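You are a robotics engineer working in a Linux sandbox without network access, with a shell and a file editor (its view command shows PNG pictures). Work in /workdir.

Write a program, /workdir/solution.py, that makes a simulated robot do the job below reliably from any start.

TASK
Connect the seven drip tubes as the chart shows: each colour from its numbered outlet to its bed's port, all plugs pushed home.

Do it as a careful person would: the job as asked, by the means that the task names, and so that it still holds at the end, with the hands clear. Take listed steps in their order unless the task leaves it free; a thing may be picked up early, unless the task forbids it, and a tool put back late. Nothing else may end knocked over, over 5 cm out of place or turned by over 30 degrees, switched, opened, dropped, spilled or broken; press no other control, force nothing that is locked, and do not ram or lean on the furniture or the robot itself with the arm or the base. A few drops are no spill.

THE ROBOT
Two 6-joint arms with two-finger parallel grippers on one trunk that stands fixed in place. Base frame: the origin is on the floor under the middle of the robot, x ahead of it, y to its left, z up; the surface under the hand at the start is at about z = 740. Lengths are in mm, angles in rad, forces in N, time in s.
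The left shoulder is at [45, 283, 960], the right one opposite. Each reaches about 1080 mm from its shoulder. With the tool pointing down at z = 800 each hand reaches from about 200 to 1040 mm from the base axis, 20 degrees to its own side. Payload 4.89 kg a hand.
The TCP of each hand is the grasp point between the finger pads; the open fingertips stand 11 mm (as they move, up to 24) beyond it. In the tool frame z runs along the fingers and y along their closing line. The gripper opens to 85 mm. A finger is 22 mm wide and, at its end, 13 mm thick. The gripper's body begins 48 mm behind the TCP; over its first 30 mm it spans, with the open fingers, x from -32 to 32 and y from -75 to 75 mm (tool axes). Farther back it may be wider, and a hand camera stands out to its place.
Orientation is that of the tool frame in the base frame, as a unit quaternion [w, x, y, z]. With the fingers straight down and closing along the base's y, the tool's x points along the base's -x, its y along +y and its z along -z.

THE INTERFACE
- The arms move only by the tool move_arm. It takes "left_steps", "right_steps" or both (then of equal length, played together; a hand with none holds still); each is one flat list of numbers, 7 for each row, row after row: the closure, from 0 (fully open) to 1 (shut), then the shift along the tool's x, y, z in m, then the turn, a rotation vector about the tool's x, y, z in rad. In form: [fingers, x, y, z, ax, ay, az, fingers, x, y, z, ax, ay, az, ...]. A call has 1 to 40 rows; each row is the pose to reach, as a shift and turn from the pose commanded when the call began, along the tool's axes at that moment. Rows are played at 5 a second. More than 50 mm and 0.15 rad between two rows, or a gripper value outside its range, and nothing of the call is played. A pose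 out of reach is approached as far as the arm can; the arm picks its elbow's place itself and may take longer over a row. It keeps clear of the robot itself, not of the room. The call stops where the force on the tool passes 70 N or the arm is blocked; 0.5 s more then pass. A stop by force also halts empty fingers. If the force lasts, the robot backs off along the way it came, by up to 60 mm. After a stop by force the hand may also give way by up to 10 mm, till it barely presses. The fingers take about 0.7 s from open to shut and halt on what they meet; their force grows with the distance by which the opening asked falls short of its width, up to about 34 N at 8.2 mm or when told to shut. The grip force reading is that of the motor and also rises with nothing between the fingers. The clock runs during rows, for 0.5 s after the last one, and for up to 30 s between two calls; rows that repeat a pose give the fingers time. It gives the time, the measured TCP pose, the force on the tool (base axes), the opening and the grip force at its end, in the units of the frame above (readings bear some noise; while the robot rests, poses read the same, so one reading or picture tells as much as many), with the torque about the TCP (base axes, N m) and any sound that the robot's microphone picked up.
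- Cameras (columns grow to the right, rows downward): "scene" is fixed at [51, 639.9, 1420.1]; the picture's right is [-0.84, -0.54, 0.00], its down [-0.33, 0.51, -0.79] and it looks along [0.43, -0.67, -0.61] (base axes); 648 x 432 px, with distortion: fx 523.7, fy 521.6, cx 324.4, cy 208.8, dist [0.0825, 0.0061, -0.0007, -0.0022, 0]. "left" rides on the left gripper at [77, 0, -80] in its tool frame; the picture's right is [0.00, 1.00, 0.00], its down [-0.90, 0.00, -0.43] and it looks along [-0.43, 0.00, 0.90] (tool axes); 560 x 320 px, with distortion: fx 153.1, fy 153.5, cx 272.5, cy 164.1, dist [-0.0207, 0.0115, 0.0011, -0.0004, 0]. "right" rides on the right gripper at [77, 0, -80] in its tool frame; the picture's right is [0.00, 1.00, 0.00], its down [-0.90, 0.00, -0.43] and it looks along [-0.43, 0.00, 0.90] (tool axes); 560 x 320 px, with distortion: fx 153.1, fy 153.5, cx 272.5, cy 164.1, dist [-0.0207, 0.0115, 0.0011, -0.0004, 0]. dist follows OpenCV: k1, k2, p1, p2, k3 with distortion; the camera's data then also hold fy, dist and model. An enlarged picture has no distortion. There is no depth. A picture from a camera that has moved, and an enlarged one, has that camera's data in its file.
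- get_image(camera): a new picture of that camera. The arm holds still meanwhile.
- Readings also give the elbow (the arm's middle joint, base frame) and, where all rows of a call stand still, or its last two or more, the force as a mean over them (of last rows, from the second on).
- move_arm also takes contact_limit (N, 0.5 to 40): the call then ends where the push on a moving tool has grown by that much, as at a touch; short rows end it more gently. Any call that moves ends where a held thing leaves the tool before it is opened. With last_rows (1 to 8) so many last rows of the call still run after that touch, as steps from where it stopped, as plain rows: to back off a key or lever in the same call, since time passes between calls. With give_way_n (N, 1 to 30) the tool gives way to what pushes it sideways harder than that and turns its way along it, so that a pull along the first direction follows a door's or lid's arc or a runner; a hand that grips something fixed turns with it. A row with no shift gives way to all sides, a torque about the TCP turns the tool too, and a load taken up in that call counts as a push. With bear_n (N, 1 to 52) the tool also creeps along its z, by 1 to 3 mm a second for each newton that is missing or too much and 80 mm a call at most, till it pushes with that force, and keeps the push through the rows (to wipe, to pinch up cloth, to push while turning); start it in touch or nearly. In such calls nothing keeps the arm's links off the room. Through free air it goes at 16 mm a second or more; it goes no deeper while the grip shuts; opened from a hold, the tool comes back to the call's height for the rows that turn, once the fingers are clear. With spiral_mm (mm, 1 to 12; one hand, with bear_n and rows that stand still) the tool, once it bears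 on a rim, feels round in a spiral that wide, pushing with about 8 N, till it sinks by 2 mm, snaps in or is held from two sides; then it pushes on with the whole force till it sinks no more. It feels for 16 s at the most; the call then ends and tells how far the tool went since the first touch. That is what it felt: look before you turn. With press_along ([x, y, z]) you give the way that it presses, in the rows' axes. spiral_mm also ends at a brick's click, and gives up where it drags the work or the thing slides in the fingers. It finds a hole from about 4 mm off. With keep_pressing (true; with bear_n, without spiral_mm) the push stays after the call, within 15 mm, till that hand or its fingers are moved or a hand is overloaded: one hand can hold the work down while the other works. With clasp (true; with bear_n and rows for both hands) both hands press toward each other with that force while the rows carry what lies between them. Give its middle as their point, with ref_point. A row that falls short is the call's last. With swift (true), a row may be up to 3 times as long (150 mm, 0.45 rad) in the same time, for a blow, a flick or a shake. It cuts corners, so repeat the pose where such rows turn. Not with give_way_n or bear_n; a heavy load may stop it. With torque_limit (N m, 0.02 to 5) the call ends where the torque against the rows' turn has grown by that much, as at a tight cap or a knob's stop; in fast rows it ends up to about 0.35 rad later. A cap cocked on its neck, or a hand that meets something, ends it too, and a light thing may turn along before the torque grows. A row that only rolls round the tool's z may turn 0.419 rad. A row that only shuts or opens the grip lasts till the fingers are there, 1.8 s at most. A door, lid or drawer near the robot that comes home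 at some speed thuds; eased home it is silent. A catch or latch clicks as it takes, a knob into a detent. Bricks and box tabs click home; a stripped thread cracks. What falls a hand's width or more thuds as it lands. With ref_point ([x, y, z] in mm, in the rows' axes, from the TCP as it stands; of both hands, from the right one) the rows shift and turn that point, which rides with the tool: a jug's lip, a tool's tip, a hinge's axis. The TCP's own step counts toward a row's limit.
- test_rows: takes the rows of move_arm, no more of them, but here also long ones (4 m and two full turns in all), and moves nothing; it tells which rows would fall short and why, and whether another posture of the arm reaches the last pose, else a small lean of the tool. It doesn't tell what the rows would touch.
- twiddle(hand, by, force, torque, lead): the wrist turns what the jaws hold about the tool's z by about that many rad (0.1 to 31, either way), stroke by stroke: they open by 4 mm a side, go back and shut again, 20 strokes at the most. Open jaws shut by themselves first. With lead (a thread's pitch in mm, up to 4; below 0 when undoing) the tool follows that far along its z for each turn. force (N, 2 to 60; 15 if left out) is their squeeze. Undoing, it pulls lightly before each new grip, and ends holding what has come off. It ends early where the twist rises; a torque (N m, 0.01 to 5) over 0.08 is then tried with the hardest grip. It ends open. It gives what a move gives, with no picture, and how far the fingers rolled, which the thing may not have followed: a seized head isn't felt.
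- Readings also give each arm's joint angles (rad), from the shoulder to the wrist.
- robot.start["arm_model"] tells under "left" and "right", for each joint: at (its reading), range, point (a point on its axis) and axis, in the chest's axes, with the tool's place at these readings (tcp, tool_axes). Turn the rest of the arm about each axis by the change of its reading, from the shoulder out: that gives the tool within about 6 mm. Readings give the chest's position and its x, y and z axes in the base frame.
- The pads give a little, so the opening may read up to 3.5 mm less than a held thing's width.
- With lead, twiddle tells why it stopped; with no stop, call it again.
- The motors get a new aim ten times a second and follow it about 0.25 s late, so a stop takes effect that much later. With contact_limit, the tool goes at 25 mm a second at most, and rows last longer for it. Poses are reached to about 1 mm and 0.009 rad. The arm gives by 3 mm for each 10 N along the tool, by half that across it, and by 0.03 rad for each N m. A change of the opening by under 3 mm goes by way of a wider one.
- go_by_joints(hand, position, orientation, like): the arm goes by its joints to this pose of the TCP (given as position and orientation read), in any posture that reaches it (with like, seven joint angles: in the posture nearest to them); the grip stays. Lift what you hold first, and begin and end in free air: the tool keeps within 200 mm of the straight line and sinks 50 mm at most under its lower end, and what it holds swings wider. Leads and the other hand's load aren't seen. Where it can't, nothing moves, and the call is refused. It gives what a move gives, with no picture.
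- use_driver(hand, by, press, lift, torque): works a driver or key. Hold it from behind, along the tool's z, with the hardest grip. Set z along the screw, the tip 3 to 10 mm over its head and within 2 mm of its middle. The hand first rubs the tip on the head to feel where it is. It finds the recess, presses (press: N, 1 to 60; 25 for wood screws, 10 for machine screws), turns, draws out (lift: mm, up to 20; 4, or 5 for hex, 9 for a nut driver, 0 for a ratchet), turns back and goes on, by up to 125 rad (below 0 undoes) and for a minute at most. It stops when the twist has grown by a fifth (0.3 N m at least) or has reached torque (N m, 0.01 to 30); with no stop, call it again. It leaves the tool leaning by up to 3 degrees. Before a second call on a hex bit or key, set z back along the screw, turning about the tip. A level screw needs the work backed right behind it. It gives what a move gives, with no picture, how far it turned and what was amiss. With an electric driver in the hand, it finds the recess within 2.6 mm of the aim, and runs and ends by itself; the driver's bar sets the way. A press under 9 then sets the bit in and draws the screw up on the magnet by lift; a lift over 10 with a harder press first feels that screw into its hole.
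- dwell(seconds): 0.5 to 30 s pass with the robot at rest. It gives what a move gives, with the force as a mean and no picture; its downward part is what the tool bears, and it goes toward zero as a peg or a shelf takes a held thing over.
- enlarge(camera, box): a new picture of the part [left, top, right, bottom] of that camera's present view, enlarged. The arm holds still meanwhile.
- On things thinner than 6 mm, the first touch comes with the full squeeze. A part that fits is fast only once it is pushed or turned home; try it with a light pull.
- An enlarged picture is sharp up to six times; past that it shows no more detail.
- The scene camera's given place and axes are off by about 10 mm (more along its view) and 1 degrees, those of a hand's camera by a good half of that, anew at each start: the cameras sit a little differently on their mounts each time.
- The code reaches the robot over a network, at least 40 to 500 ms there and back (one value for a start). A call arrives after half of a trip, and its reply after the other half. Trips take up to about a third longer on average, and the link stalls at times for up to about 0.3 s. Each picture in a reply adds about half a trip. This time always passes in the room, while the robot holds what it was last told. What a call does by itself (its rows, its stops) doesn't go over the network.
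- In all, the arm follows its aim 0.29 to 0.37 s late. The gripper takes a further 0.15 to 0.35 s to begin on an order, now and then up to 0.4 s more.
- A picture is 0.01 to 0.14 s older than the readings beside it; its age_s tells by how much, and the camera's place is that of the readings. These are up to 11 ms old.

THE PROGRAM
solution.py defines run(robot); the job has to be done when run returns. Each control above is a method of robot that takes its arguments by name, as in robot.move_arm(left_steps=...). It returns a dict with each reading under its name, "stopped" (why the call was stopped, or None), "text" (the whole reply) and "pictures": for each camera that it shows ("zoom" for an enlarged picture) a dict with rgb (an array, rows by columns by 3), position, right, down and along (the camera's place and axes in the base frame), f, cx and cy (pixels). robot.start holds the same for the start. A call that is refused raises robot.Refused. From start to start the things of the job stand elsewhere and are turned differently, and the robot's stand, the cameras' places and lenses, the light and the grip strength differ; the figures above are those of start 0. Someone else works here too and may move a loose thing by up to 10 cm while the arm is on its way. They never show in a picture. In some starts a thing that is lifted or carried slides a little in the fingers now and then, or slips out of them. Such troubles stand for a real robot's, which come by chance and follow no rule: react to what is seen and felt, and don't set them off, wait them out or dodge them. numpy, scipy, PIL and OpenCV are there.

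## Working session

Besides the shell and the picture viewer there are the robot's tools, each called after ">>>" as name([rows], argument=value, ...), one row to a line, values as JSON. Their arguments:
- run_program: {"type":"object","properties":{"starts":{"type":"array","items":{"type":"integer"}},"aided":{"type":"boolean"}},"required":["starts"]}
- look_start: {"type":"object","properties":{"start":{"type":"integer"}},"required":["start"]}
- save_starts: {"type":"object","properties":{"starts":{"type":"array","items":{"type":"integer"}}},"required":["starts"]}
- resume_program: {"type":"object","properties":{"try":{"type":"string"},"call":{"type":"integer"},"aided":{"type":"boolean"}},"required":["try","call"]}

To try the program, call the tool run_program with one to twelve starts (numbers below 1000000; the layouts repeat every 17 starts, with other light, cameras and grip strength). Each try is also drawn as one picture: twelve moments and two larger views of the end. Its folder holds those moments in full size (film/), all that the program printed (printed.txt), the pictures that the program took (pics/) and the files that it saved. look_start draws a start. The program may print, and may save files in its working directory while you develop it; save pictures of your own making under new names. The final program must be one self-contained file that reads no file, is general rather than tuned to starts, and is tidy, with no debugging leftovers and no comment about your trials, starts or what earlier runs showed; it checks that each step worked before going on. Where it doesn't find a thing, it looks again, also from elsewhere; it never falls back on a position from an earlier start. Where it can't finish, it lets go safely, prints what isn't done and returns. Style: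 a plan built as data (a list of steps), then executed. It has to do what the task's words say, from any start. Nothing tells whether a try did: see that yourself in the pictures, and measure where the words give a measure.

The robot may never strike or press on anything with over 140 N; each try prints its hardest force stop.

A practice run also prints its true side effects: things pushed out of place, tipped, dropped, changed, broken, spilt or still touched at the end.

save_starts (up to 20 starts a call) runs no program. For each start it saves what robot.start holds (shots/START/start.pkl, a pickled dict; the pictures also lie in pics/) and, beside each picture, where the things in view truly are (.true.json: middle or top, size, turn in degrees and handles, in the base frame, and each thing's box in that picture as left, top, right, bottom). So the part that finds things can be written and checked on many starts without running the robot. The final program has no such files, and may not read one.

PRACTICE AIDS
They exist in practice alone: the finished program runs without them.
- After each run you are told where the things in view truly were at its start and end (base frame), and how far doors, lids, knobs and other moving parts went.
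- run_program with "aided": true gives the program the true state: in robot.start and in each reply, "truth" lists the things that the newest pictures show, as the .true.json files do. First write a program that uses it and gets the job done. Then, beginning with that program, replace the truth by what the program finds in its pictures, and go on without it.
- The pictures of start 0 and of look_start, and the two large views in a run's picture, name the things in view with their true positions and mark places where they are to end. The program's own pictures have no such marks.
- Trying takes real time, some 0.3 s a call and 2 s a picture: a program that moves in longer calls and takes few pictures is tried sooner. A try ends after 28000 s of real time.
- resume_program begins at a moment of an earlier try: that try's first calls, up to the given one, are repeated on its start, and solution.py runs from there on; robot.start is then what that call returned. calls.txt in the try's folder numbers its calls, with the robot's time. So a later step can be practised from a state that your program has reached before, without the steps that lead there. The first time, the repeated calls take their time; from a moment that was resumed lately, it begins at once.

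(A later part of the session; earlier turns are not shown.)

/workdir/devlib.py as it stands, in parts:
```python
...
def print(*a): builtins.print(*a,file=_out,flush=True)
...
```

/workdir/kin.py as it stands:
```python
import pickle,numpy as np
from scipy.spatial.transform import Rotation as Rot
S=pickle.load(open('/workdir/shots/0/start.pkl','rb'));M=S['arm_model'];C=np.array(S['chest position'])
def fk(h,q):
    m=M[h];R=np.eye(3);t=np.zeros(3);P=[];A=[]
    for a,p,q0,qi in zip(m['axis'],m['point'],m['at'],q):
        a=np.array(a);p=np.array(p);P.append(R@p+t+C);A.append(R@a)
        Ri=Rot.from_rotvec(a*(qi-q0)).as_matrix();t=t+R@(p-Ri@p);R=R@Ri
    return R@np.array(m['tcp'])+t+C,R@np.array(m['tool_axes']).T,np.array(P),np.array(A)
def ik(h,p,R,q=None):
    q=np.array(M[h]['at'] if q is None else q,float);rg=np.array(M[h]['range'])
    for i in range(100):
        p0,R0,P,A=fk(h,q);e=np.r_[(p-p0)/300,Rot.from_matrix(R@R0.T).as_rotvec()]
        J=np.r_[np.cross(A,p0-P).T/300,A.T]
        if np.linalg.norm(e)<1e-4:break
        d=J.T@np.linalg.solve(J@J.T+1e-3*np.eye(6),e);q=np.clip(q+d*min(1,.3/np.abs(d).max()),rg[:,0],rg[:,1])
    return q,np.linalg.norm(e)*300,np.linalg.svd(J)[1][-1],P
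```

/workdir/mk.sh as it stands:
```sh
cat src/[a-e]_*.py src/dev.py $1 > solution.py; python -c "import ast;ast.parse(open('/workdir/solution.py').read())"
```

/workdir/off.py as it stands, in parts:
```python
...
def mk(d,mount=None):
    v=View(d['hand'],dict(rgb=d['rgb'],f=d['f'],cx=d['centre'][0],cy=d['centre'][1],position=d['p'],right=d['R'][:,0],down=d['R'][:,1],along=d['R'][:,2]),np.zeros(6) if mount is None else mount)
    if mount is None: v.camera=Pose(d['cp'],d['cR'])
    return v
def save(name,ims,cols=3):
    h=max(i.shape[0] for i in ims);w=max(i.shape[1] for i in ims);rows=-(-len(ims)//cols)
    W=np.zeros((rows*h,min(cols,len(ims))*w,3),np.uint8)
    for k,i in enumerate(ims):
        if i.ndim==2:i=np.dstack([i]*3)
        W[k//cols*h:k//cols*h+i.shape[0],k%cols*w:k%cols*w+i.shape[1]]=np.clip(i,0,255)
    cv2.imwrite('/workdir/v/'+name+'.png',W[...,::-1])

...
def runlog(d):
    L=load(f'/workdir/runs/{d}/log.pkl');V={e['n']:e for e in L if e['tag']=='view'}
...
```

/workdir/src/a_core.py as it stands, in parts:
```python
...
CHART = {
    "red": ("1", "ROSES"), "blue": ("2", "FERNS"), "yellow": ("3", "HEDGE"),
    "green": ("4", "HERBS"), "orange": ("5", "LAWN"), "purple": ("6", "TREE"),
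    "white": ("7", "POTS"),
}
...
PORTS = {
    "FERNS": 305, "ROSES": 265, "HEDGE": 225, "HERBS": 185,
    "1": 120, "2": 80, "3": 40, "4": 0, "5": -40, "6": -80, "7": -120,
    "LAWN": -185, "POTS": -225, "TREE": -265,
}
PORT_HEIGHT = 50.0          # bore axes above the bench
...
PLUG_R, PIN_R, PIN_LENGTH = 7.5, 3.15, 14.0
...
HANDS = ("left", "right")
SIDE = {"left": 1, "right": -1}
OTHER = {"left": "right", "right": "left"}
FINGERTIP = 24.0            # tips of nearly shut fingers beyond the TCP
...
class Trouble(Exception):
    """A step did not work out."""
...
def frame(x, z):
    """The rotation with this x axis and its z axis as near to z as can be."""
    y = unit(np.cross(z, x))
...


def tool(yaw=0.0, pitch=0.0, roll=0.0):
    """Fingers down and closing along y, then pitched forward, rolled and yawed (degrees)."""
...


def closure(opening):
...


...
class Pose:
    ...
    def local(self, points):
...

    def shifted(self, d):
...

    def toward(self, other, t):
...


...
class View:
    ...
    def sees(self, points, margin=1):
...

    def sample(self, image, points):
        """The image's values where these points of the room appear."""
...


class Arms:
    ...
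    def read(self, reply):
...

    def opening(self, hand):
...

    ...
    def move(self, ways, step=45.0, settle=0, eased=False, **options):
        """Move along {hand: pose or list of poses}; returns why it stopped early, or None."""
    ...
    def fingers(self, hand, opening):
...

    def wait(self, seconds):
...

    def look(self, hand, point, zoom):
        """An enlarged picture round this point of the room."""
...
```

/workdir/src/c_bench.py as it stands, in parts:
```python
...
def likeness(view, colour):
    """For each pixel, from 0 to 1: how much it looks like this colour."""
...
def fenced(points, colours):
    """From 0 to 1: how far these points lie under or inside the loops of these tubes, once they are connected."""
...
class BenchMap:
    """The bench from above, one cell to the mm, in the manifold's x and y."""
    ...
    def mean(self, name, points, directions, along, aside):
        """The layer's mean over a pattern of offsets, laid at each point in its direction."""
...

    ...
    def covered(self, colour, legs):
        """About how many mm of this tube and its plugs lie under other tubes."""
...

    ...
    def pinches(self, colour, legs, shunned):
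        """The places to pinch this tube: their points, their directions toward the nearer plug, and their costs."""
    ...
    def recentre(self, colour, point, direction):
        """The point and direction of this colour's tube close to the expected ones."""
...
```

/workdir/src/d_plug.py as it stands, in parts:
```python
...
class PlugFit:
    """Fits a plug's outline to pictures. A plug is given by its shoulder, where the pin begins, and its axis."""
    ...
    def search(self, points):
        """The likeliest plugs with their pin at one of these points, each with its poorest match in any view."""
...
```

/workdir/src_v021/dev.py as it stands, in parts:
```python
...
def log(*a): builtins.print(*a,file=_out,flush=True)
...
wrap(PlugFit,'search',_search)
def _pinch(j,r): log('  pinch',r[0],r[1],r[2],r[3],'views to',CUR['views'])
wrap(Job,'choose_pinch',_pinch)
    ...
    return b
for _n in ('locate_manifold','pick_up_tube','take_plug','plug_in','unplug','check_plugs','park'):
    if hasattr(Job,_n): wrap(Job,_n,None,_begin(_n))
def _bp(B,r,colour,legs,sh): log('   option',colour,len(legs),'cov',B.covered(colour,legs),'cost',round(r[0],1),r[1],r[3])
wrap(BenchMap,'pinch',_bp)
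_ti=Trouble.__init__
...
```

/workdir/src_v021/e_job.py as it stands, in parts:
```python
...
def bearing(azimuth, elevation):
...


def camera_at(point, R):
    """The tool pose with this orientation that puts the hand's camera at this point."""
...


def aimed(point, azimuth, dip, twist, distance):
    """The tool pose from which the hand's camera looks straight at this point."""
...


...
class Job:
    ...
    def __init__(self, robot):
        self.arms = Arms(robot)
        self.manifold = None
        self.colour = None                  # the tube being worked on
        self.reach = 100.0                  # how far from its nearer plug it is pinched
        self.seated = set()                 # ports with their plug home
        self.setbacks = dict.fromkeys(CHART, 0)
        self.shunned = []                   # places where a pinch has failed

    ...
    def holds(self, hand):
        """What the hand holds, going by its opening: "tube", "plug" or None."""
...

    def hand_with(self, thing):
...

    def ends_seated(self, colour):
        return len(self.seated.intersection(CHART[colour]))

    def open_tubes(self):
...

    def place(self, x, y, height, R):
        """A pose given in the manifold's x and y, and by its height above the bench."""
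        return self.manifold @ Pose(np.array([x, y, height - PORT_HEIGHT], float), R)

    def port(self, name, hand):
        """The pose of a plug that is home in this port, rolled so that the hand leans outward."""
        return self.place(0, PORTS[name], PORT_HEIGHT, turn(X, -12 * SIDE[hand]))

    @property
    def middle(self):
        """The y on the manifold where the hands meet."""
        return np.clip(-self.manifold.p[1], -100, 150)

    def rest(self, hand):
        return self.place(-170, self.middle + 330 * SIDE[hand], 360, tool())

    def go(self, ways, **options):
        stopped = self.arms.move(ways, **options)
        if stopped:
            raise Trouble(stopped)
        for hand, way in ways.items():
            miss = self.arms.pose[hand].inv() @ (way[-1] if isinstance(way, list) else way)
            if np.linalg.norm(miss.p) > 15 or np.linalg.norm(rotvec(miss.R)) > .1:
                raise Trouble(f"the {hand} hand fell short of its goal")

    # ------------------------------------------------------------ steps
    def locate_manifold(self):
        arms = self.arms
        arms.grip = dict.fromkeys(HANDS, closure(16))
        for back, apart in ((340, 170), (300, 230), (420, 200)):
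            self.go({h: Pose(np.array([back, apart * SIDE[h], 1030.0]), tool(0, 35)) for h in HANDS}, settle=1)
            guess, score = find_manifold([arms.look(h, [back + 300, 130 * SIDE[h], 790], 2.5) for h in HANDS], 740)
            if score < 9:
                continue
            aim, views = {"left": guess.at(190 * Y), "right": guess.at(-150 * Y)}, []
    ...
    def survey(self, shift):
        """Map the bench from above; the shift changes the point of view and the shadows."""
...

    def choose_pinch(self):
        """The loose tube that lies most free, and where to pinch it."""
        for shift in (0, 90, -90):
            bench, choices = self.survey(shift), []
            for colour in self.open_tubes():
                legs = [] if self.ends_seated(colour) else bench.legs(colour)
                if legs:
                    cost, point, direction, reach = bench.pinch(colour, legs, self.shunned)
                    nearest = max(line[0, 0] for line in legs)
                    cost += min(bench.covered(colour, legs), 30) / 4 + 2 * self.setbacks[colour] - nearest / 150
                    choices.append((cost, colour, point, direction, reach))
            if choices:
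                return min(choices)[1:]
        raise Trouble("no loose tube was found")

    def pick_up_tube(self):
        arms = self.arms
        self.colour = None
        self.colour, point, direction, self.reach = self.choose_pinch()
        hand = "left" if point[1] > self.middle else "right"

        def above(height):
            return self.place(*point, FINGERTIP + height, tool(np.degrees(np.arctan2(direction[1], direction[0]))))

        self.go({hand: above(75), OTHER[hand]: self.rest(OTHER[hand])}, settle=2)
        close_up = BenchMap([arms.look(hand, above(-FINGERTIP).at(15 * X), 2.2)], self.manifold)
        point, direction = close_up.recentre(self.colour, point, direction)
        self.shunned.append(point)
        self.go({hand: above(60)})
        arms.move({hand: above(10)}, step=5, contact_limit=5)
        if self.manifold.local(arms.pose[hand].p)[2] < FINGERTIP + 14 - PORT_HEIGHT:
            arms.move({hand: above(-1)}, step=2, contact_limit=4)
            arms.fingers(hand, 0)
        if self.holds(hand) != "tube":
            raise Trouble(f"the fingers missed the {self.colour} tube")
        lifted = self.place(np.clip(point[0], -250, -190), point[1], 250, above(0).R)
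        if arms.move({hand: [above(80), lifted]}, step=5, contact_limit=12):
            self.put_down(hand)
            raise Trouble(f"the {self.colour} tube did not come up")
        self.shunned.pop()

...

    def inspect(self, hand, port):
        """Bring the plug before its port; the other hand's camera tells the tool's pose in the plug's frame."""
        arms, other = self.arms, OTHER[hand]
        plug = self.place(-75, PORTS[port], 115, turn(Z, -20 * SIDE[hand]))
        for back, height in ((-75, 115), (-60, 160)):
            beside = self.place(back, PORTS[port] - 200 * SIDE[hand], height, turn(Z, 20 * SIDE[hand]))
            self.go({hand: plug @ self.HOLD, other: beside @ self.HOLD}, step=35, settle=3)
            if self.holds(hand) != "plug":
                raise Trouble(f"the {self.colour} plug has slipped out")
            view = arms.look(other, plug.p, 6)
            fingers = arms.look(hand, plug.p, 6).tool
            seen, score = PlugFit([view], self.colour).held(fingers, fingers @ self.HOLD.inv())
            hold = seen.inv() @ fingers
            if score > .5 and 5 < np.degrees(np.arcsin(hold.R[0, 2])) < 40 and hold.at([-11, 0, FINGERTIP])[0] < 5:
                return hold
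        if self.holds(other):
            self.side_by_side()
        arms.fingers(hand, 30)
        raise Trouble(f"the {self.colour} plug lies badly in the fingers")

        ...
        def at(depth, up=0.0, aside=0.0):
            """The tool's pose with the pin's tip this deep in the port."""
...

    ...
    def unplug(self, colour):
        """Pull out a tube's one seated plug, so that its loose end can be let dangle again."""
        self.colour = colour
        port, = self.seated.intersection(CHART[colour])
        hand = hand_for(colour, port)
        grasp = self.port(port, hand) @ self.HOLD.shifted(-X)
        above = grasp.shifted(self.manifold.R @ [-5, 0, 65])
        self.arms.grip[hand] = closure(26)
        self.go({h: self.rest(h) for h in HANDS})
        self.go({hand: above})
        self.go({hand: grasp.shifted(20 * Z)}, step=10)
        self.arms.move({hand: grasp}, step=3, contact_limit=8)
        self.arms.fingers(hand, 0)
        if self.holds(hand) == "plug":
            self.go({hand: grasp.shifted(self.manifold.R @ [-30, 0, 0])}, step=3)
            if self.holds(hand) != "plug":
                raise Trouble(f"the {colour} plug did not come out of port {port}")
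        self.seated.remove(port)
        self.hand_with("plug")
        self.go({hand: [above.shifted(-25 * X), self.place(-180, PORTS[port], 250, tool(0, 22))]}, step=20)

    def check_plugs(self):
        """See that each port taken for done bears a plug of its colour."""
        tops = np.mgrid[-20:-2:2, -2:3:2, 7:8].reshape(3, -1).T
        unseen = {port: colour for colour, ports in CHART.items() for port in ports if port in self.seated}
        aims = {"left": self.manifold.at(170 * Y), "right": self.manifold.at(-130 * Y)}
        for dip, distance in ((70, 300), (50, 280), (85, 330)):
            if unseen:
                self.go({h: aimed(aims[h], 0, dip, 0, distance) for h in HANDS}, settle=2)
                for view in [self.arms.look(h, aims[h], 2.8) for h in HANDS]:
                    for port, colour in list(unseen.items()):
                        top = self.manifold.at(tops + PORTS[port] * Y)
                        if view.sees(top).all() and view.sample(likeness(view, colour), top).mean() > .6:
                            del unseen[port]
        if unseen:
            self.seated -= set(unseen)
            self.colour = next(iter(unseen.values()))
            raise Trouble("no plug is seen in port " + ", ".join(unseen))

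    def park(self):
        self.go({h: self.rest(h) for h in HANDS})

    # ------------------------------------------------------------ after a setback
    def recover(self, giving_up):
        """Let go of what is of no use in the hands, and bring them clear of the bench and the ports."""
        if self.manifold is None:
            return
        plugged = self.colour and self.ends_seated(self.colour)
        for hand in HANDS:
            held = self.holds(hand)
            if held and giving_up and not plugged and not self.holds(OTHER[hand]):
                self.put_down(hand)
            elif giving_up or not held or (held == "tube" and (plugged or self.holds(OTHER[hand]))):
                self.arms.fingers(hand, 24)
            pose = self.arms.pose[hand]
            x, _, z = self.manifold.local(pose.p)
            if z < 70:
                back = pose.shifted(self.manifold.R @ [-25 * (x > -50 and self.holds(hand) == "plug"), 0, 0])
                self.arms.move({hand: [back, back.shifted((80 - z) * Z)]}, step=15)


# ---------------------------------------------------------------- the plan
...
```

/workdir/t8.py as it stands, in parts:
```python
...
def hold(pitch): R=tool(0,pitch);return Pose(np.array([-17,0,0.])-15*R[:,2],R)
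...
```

View /workdir/v/a.png

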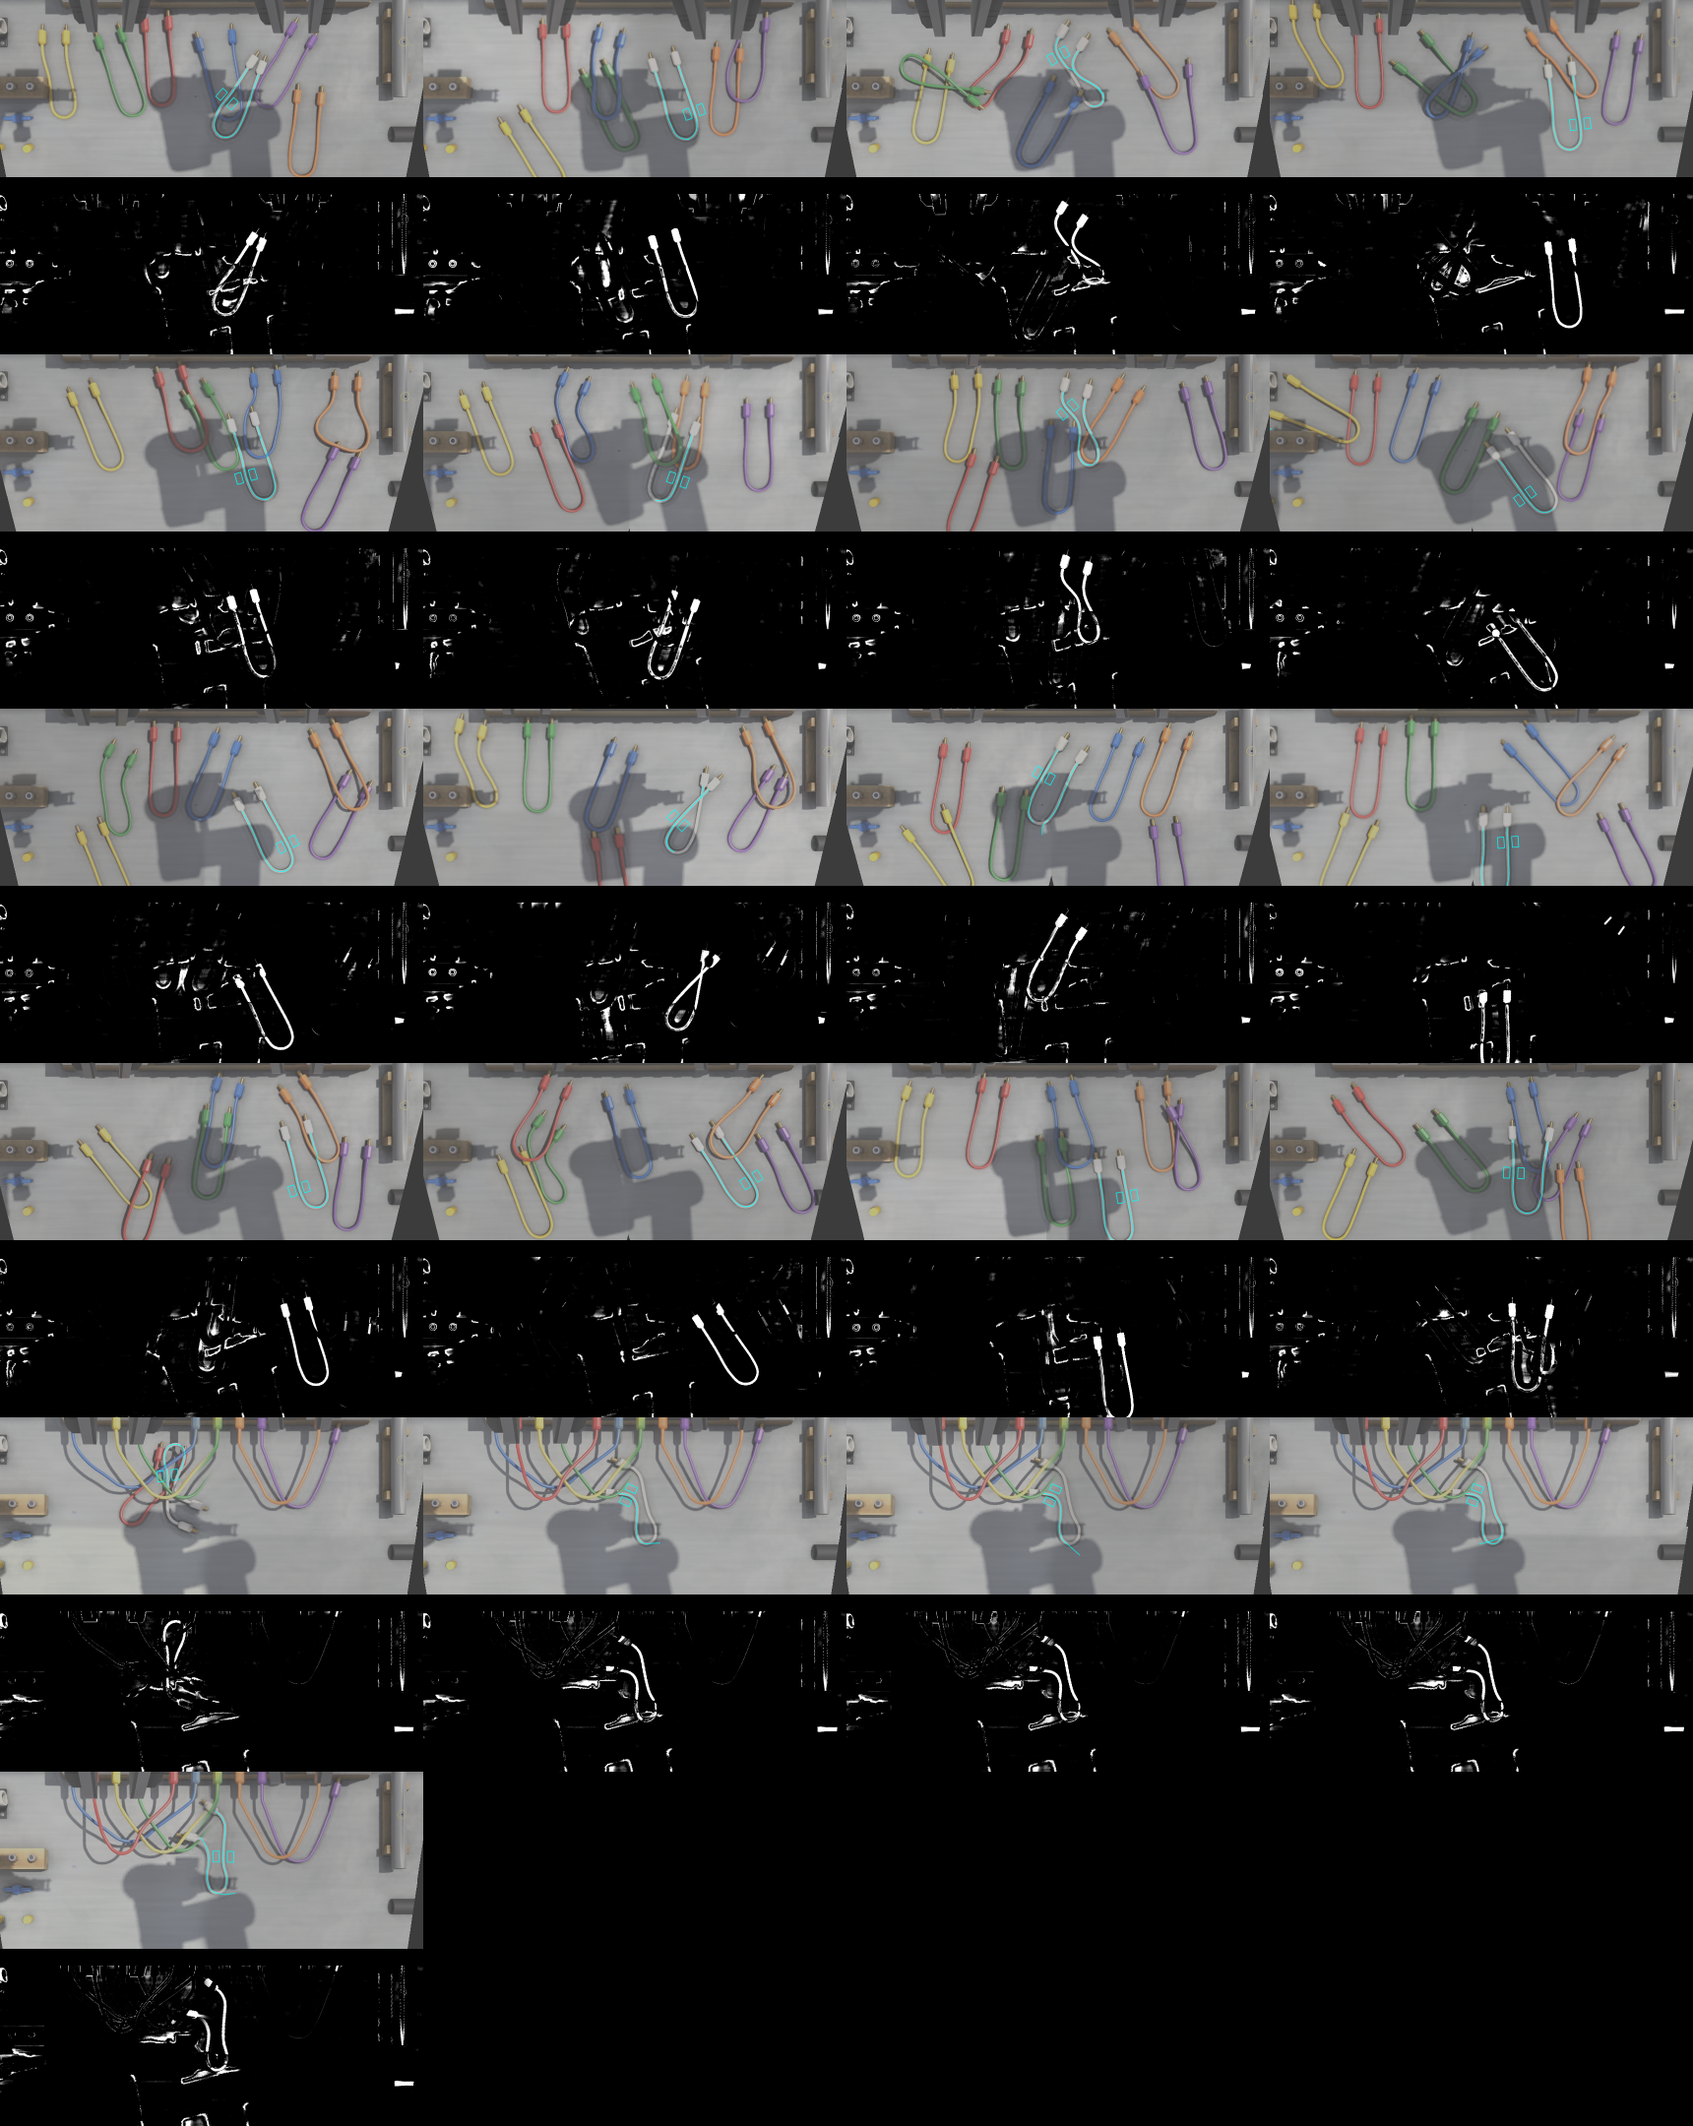

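```bash
cd /workdir && python - <<'E'
p='src/e_job.py';s=open(p).read()
def between(a,b,new):
    global s
    i=s.index(a);j=s.index(b,i) if b else len(s)
    s=s[:i]+new+s[j:]
s=s.replace('''        self.reach = 100.0                  # how far from its nearer plug it is pinched
''','')
between('    def choose_pinch','    def inspect','''    def choose_pinch(self):
        """The loose tube that lies most free and whose loop will least shut in the others, and where to pinch it."""
        loose = [colour for colour in self.open_tubes() if not self.ends_seated(colour)]
        loops = [colour for colour in CHART if self.ends_seated(colour)]

        def costs(colour, loops):
            points, _, plain = places[colour]
            return plain + 9 * fenced(points, loops)

        def drawback(colour):
            shut_in = sum(costs(other, loops + [colour]).min() - costs(other, loops).min()
                          for other in places if other != colour)
            return (costs(colour, loops).min() + min(bench.covered(colour, legs[colour]), 30) / 4 + .4 * shut_in
                    + 2 * self.setbacks[colour] - max(line[0, 0] for line in legs[colour]) / 150)

        for shift in np.roll([0, 90, -90], -self.vain_tries):
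            bench = self.survey(shift)
            legs = {colour: bench.legs(colour) for colour in loose}
            places = {colour: bench.pinches(colour, legs[colour], self.shunned) for colour in loose if legs[colour]}
            choices = [colour for colour in places if costs(colour, loops).min() < 18]
            if choices:
                colour = min(choices, key=drawback)
                k = costs(colour, loops).argmin()
                return colour, places[colour][0][k], places[colour][1][k]
        raise Trouble("no loose tube was found")

    def pick_up_tube(self):
        arms = self.arms
        self.colour = None
        self.colour, point, direction = self.choose_pinch()
        hand = "left" if point[1] > self.middle else "right"

        def above(height):
            return self.place(*point, FINGERTIP + height, tool(np.degrees(np.arctan2(direction[1], direction[0]))))

        self.shunned.append(point)
        self.go({hand: above(75), OTHER[hand]: self.rest(OTHER[hand])}, settle=2)
        close_up = BenchMap([arms.look(hand, above(-FINGERTIP).at(15 * X), 2.2)], self.manifold)
        point, direction = close_up.recentre(self.colour, point, direction)
        self.go({hand: above(60)})
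        arms.move({hand: above(10)}, step=5, contact_limit=5)
        if self.height(hand) < FINGERTIP + 14:
            arms.move({hand: above(-1)}, step=2, contact_limit=4)
            arms.fingers(hand, 0)
        if self.holds(hand) != "tube":
            raise Trouble(f"the fingers missed the {self.colour} tube")
        x = point[0] if point[0] > -170 else np.clip(point[0], -250, -200)      # within a loop: straight up
        if arms.move({hand: [above(80), self.place(x, point[1], 250, above(0).R)]}, step=5, contact_limit=8):
            if self.holds(hand):
                arms.move({hand: above(30)}, step=5, contact_limit=8)
                arms.fingers(hand, 20)
            raise Trouble(f"the {self.colour} tube did not come up")
        self.shunned.clear()

    def put_down(self, hand):
        """Lay what the hand holds along the bench, behind the loops, and let go."""
        self.stow(OTHER[hand])
        across_bench = tool(-60 * SIDE[hand])
        y = self.middle / 2 + 50 * SIDE[hand]
        self.go({hand: self.place(-240, y, 300, across_bench)}, step=20)
        self.arms.move({hand: self.place(-240, y, 60, across_bench)}, step=5, contact_limit=8)
        self.arms.fingers(hand, 30)

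    def find_dangling(self, hand):
        """Look from three sides for a plug that hangs under the other hand; returns the pose to grasp it, or None."""
        side, top = SIDE[hand], self.height(OTHER[hand]) - 115
        for height, distance, dip in ((235, 240, 22), (265, 270, 14), (235, 290, 28), (205, 260, 20)):
            target, views = self.place(-195, self.middle, height, np.eye(3)), []
            for azimuth, rise, yaw in ((112, 0, 85), (90, 12, 78), (68, 0, 68)):
                eye = target.at(distance * bearing(side * azimuth, dip + rise))
                self.go({hand: camera_at(eye, target.R @ tool(side * yaw, -72))}, settle=2)
                views.append(self.arms.look(hand, target.p, 2.5))
            box, choices = target.at(np.mgrid[-105:106:3, -105:106:3, -95:96:3].reshape(3, -1).T), []
            for shoulder, axis, score in PlugFit(views, self.colour).search(box):
                grasp = Pose(shoulder, frame(axis, target.R @ bearing(70 * side, 0))) @ self.HOLD
                x, y, z = target.local(shoulder)
                if score > .38 and grasp.R[2, 2] < .1 and 140 < height + z < top:   # clear of bench and other hand
                    choices.append((x + z - y * side / 2 - 300 * score, grasp))
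            if choices:
                return min(choices, key=lambda choice: choice[0])[1]
        return None

    def side_by_side(self):
        """Bring the hands, a plug in each, next to each other; the lower one first comes out from under the other."""
        lower = min(HANDS, key=self.height)
        pose = self.arms.pose[lower]
        short = 50 - (self.manifold.local(pose.p)[1] - self.middle) * SIDE[lower]
        if short > 0:
            self.go({lower: pose.shifted(self.manifold.R @ Y * short * SIDE[lower])}, step=30)
        self.go({h: self.place(-180, self.middle + 100 * SIDE[h], 260, tool(0, 22)) for h in HANDS})

    def take_plug(self):
        """One hand lets the tube dangle; the other takes the plug that hangs lowest."""
        arms = self.arms
        pinched = "tube" in map(self.holds, HANDS)
        giver = self.hand_with("tube" if pinched else "plug")
        taker = OTHER[giver]
        side = SIDE[taker]
        if pinched:
            shown = self.place(-215, self.middle, 440, tool(-20 * side))
        else:
            shown = self.place(-180, self.middle - 70 * side, 450, tool(-35 * side, 22))
        arms.grip[taker] = closure(40)
        self.stow(taker)
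        self.go({giver: shown}, step=30, eased=True)
        arms.wait(10 if pinched else 2)                 # the swinging dies down
        self.hand_with("tube" if pinched else "plug")
        grasp = self.find_dangling(taker)
        if grasp is None:
            self.put_down(giver)
            raise Trouble(f"no {self.colour} plug was seen dangling")
        self.go({taker: grasp.shifted(-60 * grasp.R[:, 2])})
        self.go({taker: grasp}, step=12, settle=1)
        arms.fingers(taker, 0)
        if self.holds(taker) != "plug":
            arms.fingers(taker, 40)
            self.go({taker: grasp.shifted(-80 * grasp.R[:, 2])})
            raise Trouble(f"the fingers missed the {self.colour} plug")
        if pinched:
            arms.fingers(giver, 30)
            self.go({giver: shown.shifted(40 * Z)})
        else:
            self.side_by_side()

''')
s=s.replace('''    def rest(self, hand):''','''    def height(self, hand):
        return self.manifold.local(self.arms.pose[hand].p)[2] + PORT_HEIGHT

    def rest(self, hand):''')
s=s.replace('''    # ------------------------------------------------------------ steps
''','''    def stow(self, hand):
        """Take a hand to its resting place: up from the bench, or out from under the other hand, first."""
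        pose, way = self.arms.pose[hand], []
        if self.height(hand) < 130:
            way = [pose.shifted((140 - self.height(hand)) * Z)]
        elif pose.R[2, 2] > -.6:
            short = 170 - (self.manifold.local(pose.p)[1] - self.middle) * SIDE[hand]
            way = [pose.shifted(self.manifold.R @ Y * max(short, 0) * SIDE[hand])]
        self.go({hand: way + [self.rest(hand)]})

    # ------------------------------------------------------------ steps
''')
s=s.replace('''    def ends_seated(self''','''    @property
    def vain_tries(self):
        return len(self.shunned)

    def ends_seated(self''')
s=s.replace("-self.vain_tries","-len(self.shunned)").replace('''    @property
    def vain_tries(self):
        return len(self.shunned)

''','')
s=s.replace('''        self.go({h: self.rest(h) for h in HANDS})
        self.go({hand: above})''','''        self.park()
        self.go({hand: above})''')
s=s.replace('''        self.go({hand: [above.shifted(-25 * X), self.place(-180, PORTS[port], 250, tool(0, 22))]}, step=20)
''','''        clear = [above.shifted(-25 * X), self.place(-180, PORTS[port], 330, tool(0, 22))]
        if self.arms.move({hand: clear}, step=5, contact_limit=8):
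            self.arms.fingers(hand, 24)
            raise Trouble(f"the {colour} tube did not come free")
''')
between('    def check_plugs',None,'''    def check_plugs(self):
        """See that each port taken for done bears a plug of its colour, with none of the pin showing."""
        tops = np.array([[[x, y, PLUG_R - .3] for x in xs for y in (-2, 0, 2)] for xs in ((-4, -3, -2), (-20, -14, -8))])
        unseen = {port: colour for colour, ports in CHART.items() for port in ports if port in self.seated}
        aims = {"left": self.manifold.at(170 * Y), "right": self.manifold.at(-130 * Y)}
        self.colour, self.arms.grip = None, dict.fromkeys(HANDS, closure(16))
        for dip, distance in ((70, 300), (50, 280), (85, 330)):
            if unseen:
                self.go({h: aimed(aims[h], 0, dip, 0, distance) for h in HANDS}, settle=2)
                for view in [self.arms.look(h, aims[h], 2.8) for h in HANDS]:
                    for port, colour in list(unseen.items()):
                        top = self.manifold.at(tops + PORTS[port] * Y)
                        if view.sees(top).all() and view.sample(likeness(view, colour), top).mean(1).min() > .6:
                            del unseen[port]
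        if unseen:
            self.seated -= set(unseen)
            self.colour = next(iter(unseen.values()))
            raise Trouble("no plug is seen home in port " + ", ".join(unseen))

    def park(self):
        for hand in sorted(HANDS, key=self.height):
            self.stow(hand)

    # ------------------------------------------------------------ after a setback
    def note_setback(self):
        for colour in [self.colour] if self.colour else self.open_tubes():
            self.setbacks[colour] += 1 if self.colour else 3

    def recover(self):
        """Let go of what is of no use in the hands, and bring them to where the plan can go on from."""
        arms = self.arms
        giving_up = self.colour not in self.open_tubes()
        plugged = self.colour and self.ends_seated(self.colour)
        for hand in sorted(HANDS, key=self.height):
            if self.holds(hand) == "plug" and self.height(hand) < 100:          # out of the port, and over the loops
                back = arms.pose[hand].shifted(self.manifold.R @ [-25, 0, 0])
                arms.move({hand: [back, back.shifted(65 * Z)]}, step=15)
        for hand in sorted(HANDS, key=self.height):
            held, partner = self.holds(hand), self.holds(OTHER[hand])
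            if held and giving_up and not plugged and not partner:
                self.put_down(hand)
            elif giving_up or not held or (held == "tube" and (plugged or partner)):
                arms.fingers(hand, max(24, arms.opening(hand)))
                self.stow(hand)
        if all(map(self.holds, HANDS)):
            self.side_by_side()


# ---------------------------------------------------------------- the plan
TUBE_STEPS = [("pick_up_tube",), ("take_plug",), ("take_plug",), ("plug_in", "bed"), ("plug_in", "outlet")]
MOST_SETBACKS = 40


def build_plan(job):
    """The steps that remain, given what is plugged in and what the hands hold."""
    plan = []
    held = [job.holds(hand) for hand in HANDS]
    for colour in sorted(job.open_tubes(), key=lambda colour: (colour != job.colour, not job.ends_seated(colour))):
        if colour == job.colour and any(held):
            plan += TUBE_STEPS[1 + held.count("plug") + 2 * job.ends_seated(colour):]
        elif job.ends_seated(colour):
            plan += [("unplug", colour), *TUBE_STEPS[2:]]
        else:
            plan += TUBE_STEPS
    return plan + [("check_plugs",), ("park",)]


def execute(job, plan):
    """Carry out the steps in turn; returns whether all of them worked."""
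    for name, *arguments in plan:
        try:
            getattr(job, name)(*arguments)
        except (Trouble, job.arms.robot.Refused) as error:
            print(f"{name}: {error}")
            return False
    return True


def run(robot):
    job = Job(robot)
    if execute(job, [("locate_manifold",)]):
        for _ in range(MOST_SETBACKS):
            if execute(job, build_plan(job)):
                break
            job.note_setback()
            execute(job, [("recover",)])
        else:
            job.colour = None
            execute(job, [("recover",)])
    for colour, (outlet, bed) in CHART.items():
        if job.ends_seated(colour) < 2:
            print(f"Not done: the {colour} tube from outlet {outlet} to {bed}.")
''')
open(p,'w').write(s)
p='src/dev.py';s=open(p).read()
s=s.replace("log('  pinch',r[0],r[1],r[2],r[3],'views to'","log('  pinch',r[0],r[1],r[2],'views to'")
s=s.replace("'cost',round(r[0],1),r[1],r[3])\nwrap(BenchMap,'pinch',_bp)","'cost',round(r[2].min(),1),r[0][r[2].argmin()])\nwrap(BenchMap,'pinches',_bp)")
s=s.replace("'check_plugs','park')","'check_plugs','recover','put_down')")
open(p,'w').write(s)
E
cat > t9.py <<'E'
from off import *
import kin
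for fx,mid in ((540,0),(690,0),(890,0)):
  for h in ('right',):
    s=SIDE[h]
    for height,distance,dip in ((235, 240, 22), (265, 270, 14), (235, 290, 28), (205, 260, 20)):
        t=np.array([fx-195,mid,740.+height])
        W=[Pose(np.array([fx-170,s*330,1100.]),tool())]+[camera_at(t+distance*bearing(s*az,dip+r),tool(s*yaw,-72)) for az,r,yaw in ((112, 0, 85), (90, 12, 78), (68, 0, 68))]
        q=None;o=[]
        for a,b in zip(W,W[1:]):
            sv=[];dq=0;E=0
            for k in np.linspace(0,1,12):
                P=a.toward(b,k);q2,e,v,J=kin.ik(h,P.p,P.R,q);sv.append(v);E=max(E,e)
                if q is not None:dq=max(dq,np.abs(q2-q).max())
                q=q2
            o.append(f'{E:.0f}/{min(sv):.2f}/{dq:.2f} zmin{J[3:,2].min():.0f}')
        print(fx,o)
E
python t9.py
cat > t17.py <<'E'
from off import *
tops = np.array([[[x, y, PLUG_R - .3] for x in xs for y in (-2, 0, 2)] for xs in ((-4, -3, -2), (-20, -14, -8))])
ims=[]
for d in sys.argv[1:]:
    L,V,m=runlog(d)
    for e in V.values():
        if e['step']=='check_plugs':
            v=mk(e['v']);ims.append(v.rgb)
            print(d,[(p,np.round(v.sample(likeness(v,c),m.at(tops+PORTS[p]*Y)).mean(1),1).tolist()) for c in CHART for p in CHART[c] if v.sees(m.at(tops+PORTS[p]*Y)).all()])
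save('a',ims,2)
E
python t17.py 021_start2 021_start5
```

```text
540 ['0/0.26/0.10 zmin1011', '0/0.26/0.04 zmin1055', '0/0.34/0.04 zmin1011']
540 ['0/0.25/0.10 zmin1016', '0/0.25/0.05 zmin1069', '0/0.43/0.04 zmin1016']
540 ['0/0.26/0.11 zmin1057', '0/0.26/0.05 zmin1107', '0/0.39/0.04 zmin1057']
540 ['0/0.25/0.10 zmin980', '0/0.25/0.04 zmin1029', '0/0.39/0.04 zmin980']
690 ['0/0.27/0.12 zmin1011', '0/0.27/0.03 zmin1055', '0/0.30/0.03 zmin1011']
690 ['0/0.34/0.10 zmin1016', '0/0.34/0.04 zmin1069', '0/0.36/0.03 zmin1016']
690 ['0/0.33/0.10 zmin1057', '0/0.33/0.04 zmin1107', '0/0.33/0.03 zmin1057']
690 ['0/0.30/0.11 zmin980', '0/0.30/0.03 zmin1029', '0/0.32/0.03 zmin980']
890 ['0/0.23/0.12 zmin1011', '0/0.23/0.04 zmin1055', '0/0.25/0.06 zmin1011']
890 ['0/0.26/0.12 zmin1016', '0/0.26/0.05 zmin1069', '0/0.24/0.07 zmin1016']
890 ['0/0.26/0.12 zmin1057', '0/0.26/0.05 zmin1107', '0/0.23/0.07 zmin1057']
890 ['0/0.24/0.12 zmin980', '0/0.24/0.04 zmin1029', '0/0.25/0.06 zmin980']
021_start2 [('1', [1.0, 1.0]), ('ROSES', [0.8999999761581421, 0.800000011920929]), ('2', [1.0, 1.0]), ('FERNS', [0.8999999761581421, 1.0]), ('3', [1.0, 1.0]), ('HEDGE', [0.8999999761581421, 0.699999988079071]), ('4', [1.0, 1.0]), ('HERBS', [1.0, 1.0])]
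021_start2 [('3', [1.0, 1.0]), ('4', [1.0, 1.0]), ('5', [1.0, 1.0]), ('LAWN', [1.0, 1.0]), ('6', [1.0, 1.0]), ('TREE', [1.0, 1.0]), ('7', [1.0, 1.0]), ('POTS', [1.0, 1.0])]
021_start5 [('1', [1.0, 1.0]), ('ROSES', [1.0, 1.0]), ('2', [0.699999988079071, 0.6000000238418579]), ('FERNS', [1.0, 1.0]), ('3', [1.0, 1.0]), ('HEDGE', [1.0, 1.0]), ('4', [1.0, 1.0]), ('HERBS', [1.0, 1.0])]
021_start5 [('3', [1.0, 1.0]), ('4', [1.0, 1.0]), ('5', [1.0, 1.0]), ('LAWN', [1.0, 1.0]), ('6', [1.0, 1.0]), ('TREE', [1.0, 1.0]), ('7', [1.0, 1.0]), ('POTS', [1.0, 1.0])]
```

View /workdir/v/a.png

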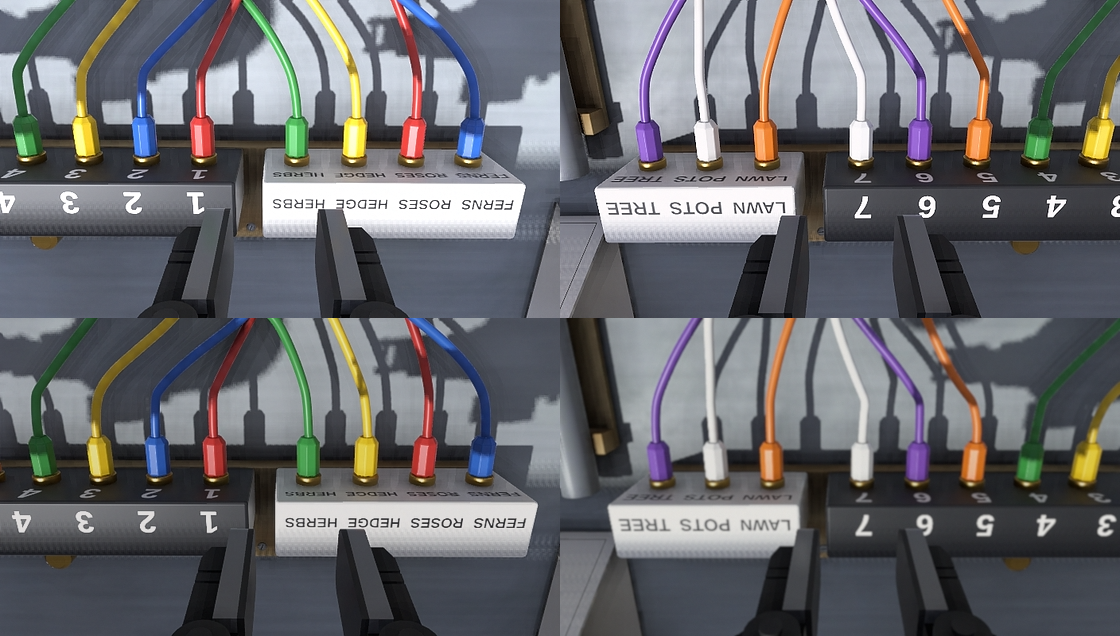

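```bash
cd /workdir && sed -i 's/top).mean(1).min() > .6:/top).mean(1).min() > .45:/' src/e_job.py && cat > t18.py <<'E'
from off import *
for d in sys.argv[1:]:
    L,V,m=runlog(d)
    for e in L:
        if e['tag']=='state' and e['step']=='pick_up_tube':
            n=min(k for k in V if V[k]['call']>e['call'])
            j=Job.__new__(Job);j.__dict__.update(e['state']);j.manifold=m;j.shunned=[]
            j.survey=lambda shift:BenchMap([mk(V[k]['v']) for k in range(n,n+4)],m)
            t=time.time()
            try: print(d,sorted(set(c for c in CHART if j.ends_seated(c))),j.choose_pinch(),round(time.time()-t,1))
            except Trouble as x: print(x)
E
python t18.py 021_start2 021_start0 | cut -c1-170; sh mk.sh; python -m pyflakes solution.py 2>&1 | head
```

```text
021_start2 [] ('orange', array([-156.49, -141.93]), array([ 0.97, -0.26])) 5.6
021_start2 ['orange'] ('white', array([-138.27,   70.95]), array([ 0.89, -0.45])) 4.2
021_start2 ['orange', 'white'] ('green', array([-286.99,  112.61]), array([ 0.99, -0.1 ])) 4.0
021_start2 ['green', 'orange', 'white'] ('yellow', array([-303.3 ,  212.12]), array([0.92, 0.39])) 3.5
021_start2 ['green', 'orange', 'white', 'yellow'] ('red', array([-215.01,  237.32]), array([ 0.92, -0.39])) 2.9
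021_start2 ['green', 'orange', 'red', 'white', 'yellow'] ('purple', array([-315.3 , -174.44]), array([1.  , 0.05])) 3.0
021_start2 ['green', 'orange', 'purple', 'red', 'white', 'yellow'] ('blue', array([-191.23,  -84.9 ]), array([ 0.85, -0.53])) 2.3
021_start0 [] ('purple', array([-182.31, -109.31]), array([ 0.81, -0.59])) 4.4
021_start0 ['red'] ('yellow', array([-168.46,  309.7 ]), array([0.98, 0.21])) 4.1
021_start0 ['red', 'yellow'] ('purple', array([-182.27, -109.33]), array([ 0.81, -0.59])) 4.2
021_start0 ['purple', 'red', 'yellow'] ('white', array([-149.83,  -59.69]), array([ 0.94, -0.34])) 3.2
021_start0 ['purple', 'red', 'yellow'] ('white', array([-179.62,   -3.5 ]), array([ 0.78, -0.63])) 4.0
021_start0 ['purple', 'red', 'white', 'yellow'] ('blue', array([-147.02,  -26.16]), array([0.99, 0.16])) 3.1
021_start0 ['blue', 'purple', 'red', 'white', 'yellow'] ('orange', array([-249.45, -136.  ]), array([ 0.99, -0.16])) 3.1
021_start0 ['blue', 'orange', 'purple', 'red', 'white', 'yellow'] ('green', array([-192.  ,  218.21]), array([0.9 , 0.44])) 3.2
python3.13: No module named pyflakes
```

```bash
cd /workdir && sed -i 's/self.place(x, point\[1\], 250, above(0).R)/self.place(x, point[1], 300, above(0).R)/' src/e_job.py && sh mk.sh
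```

```text
(no output)
```

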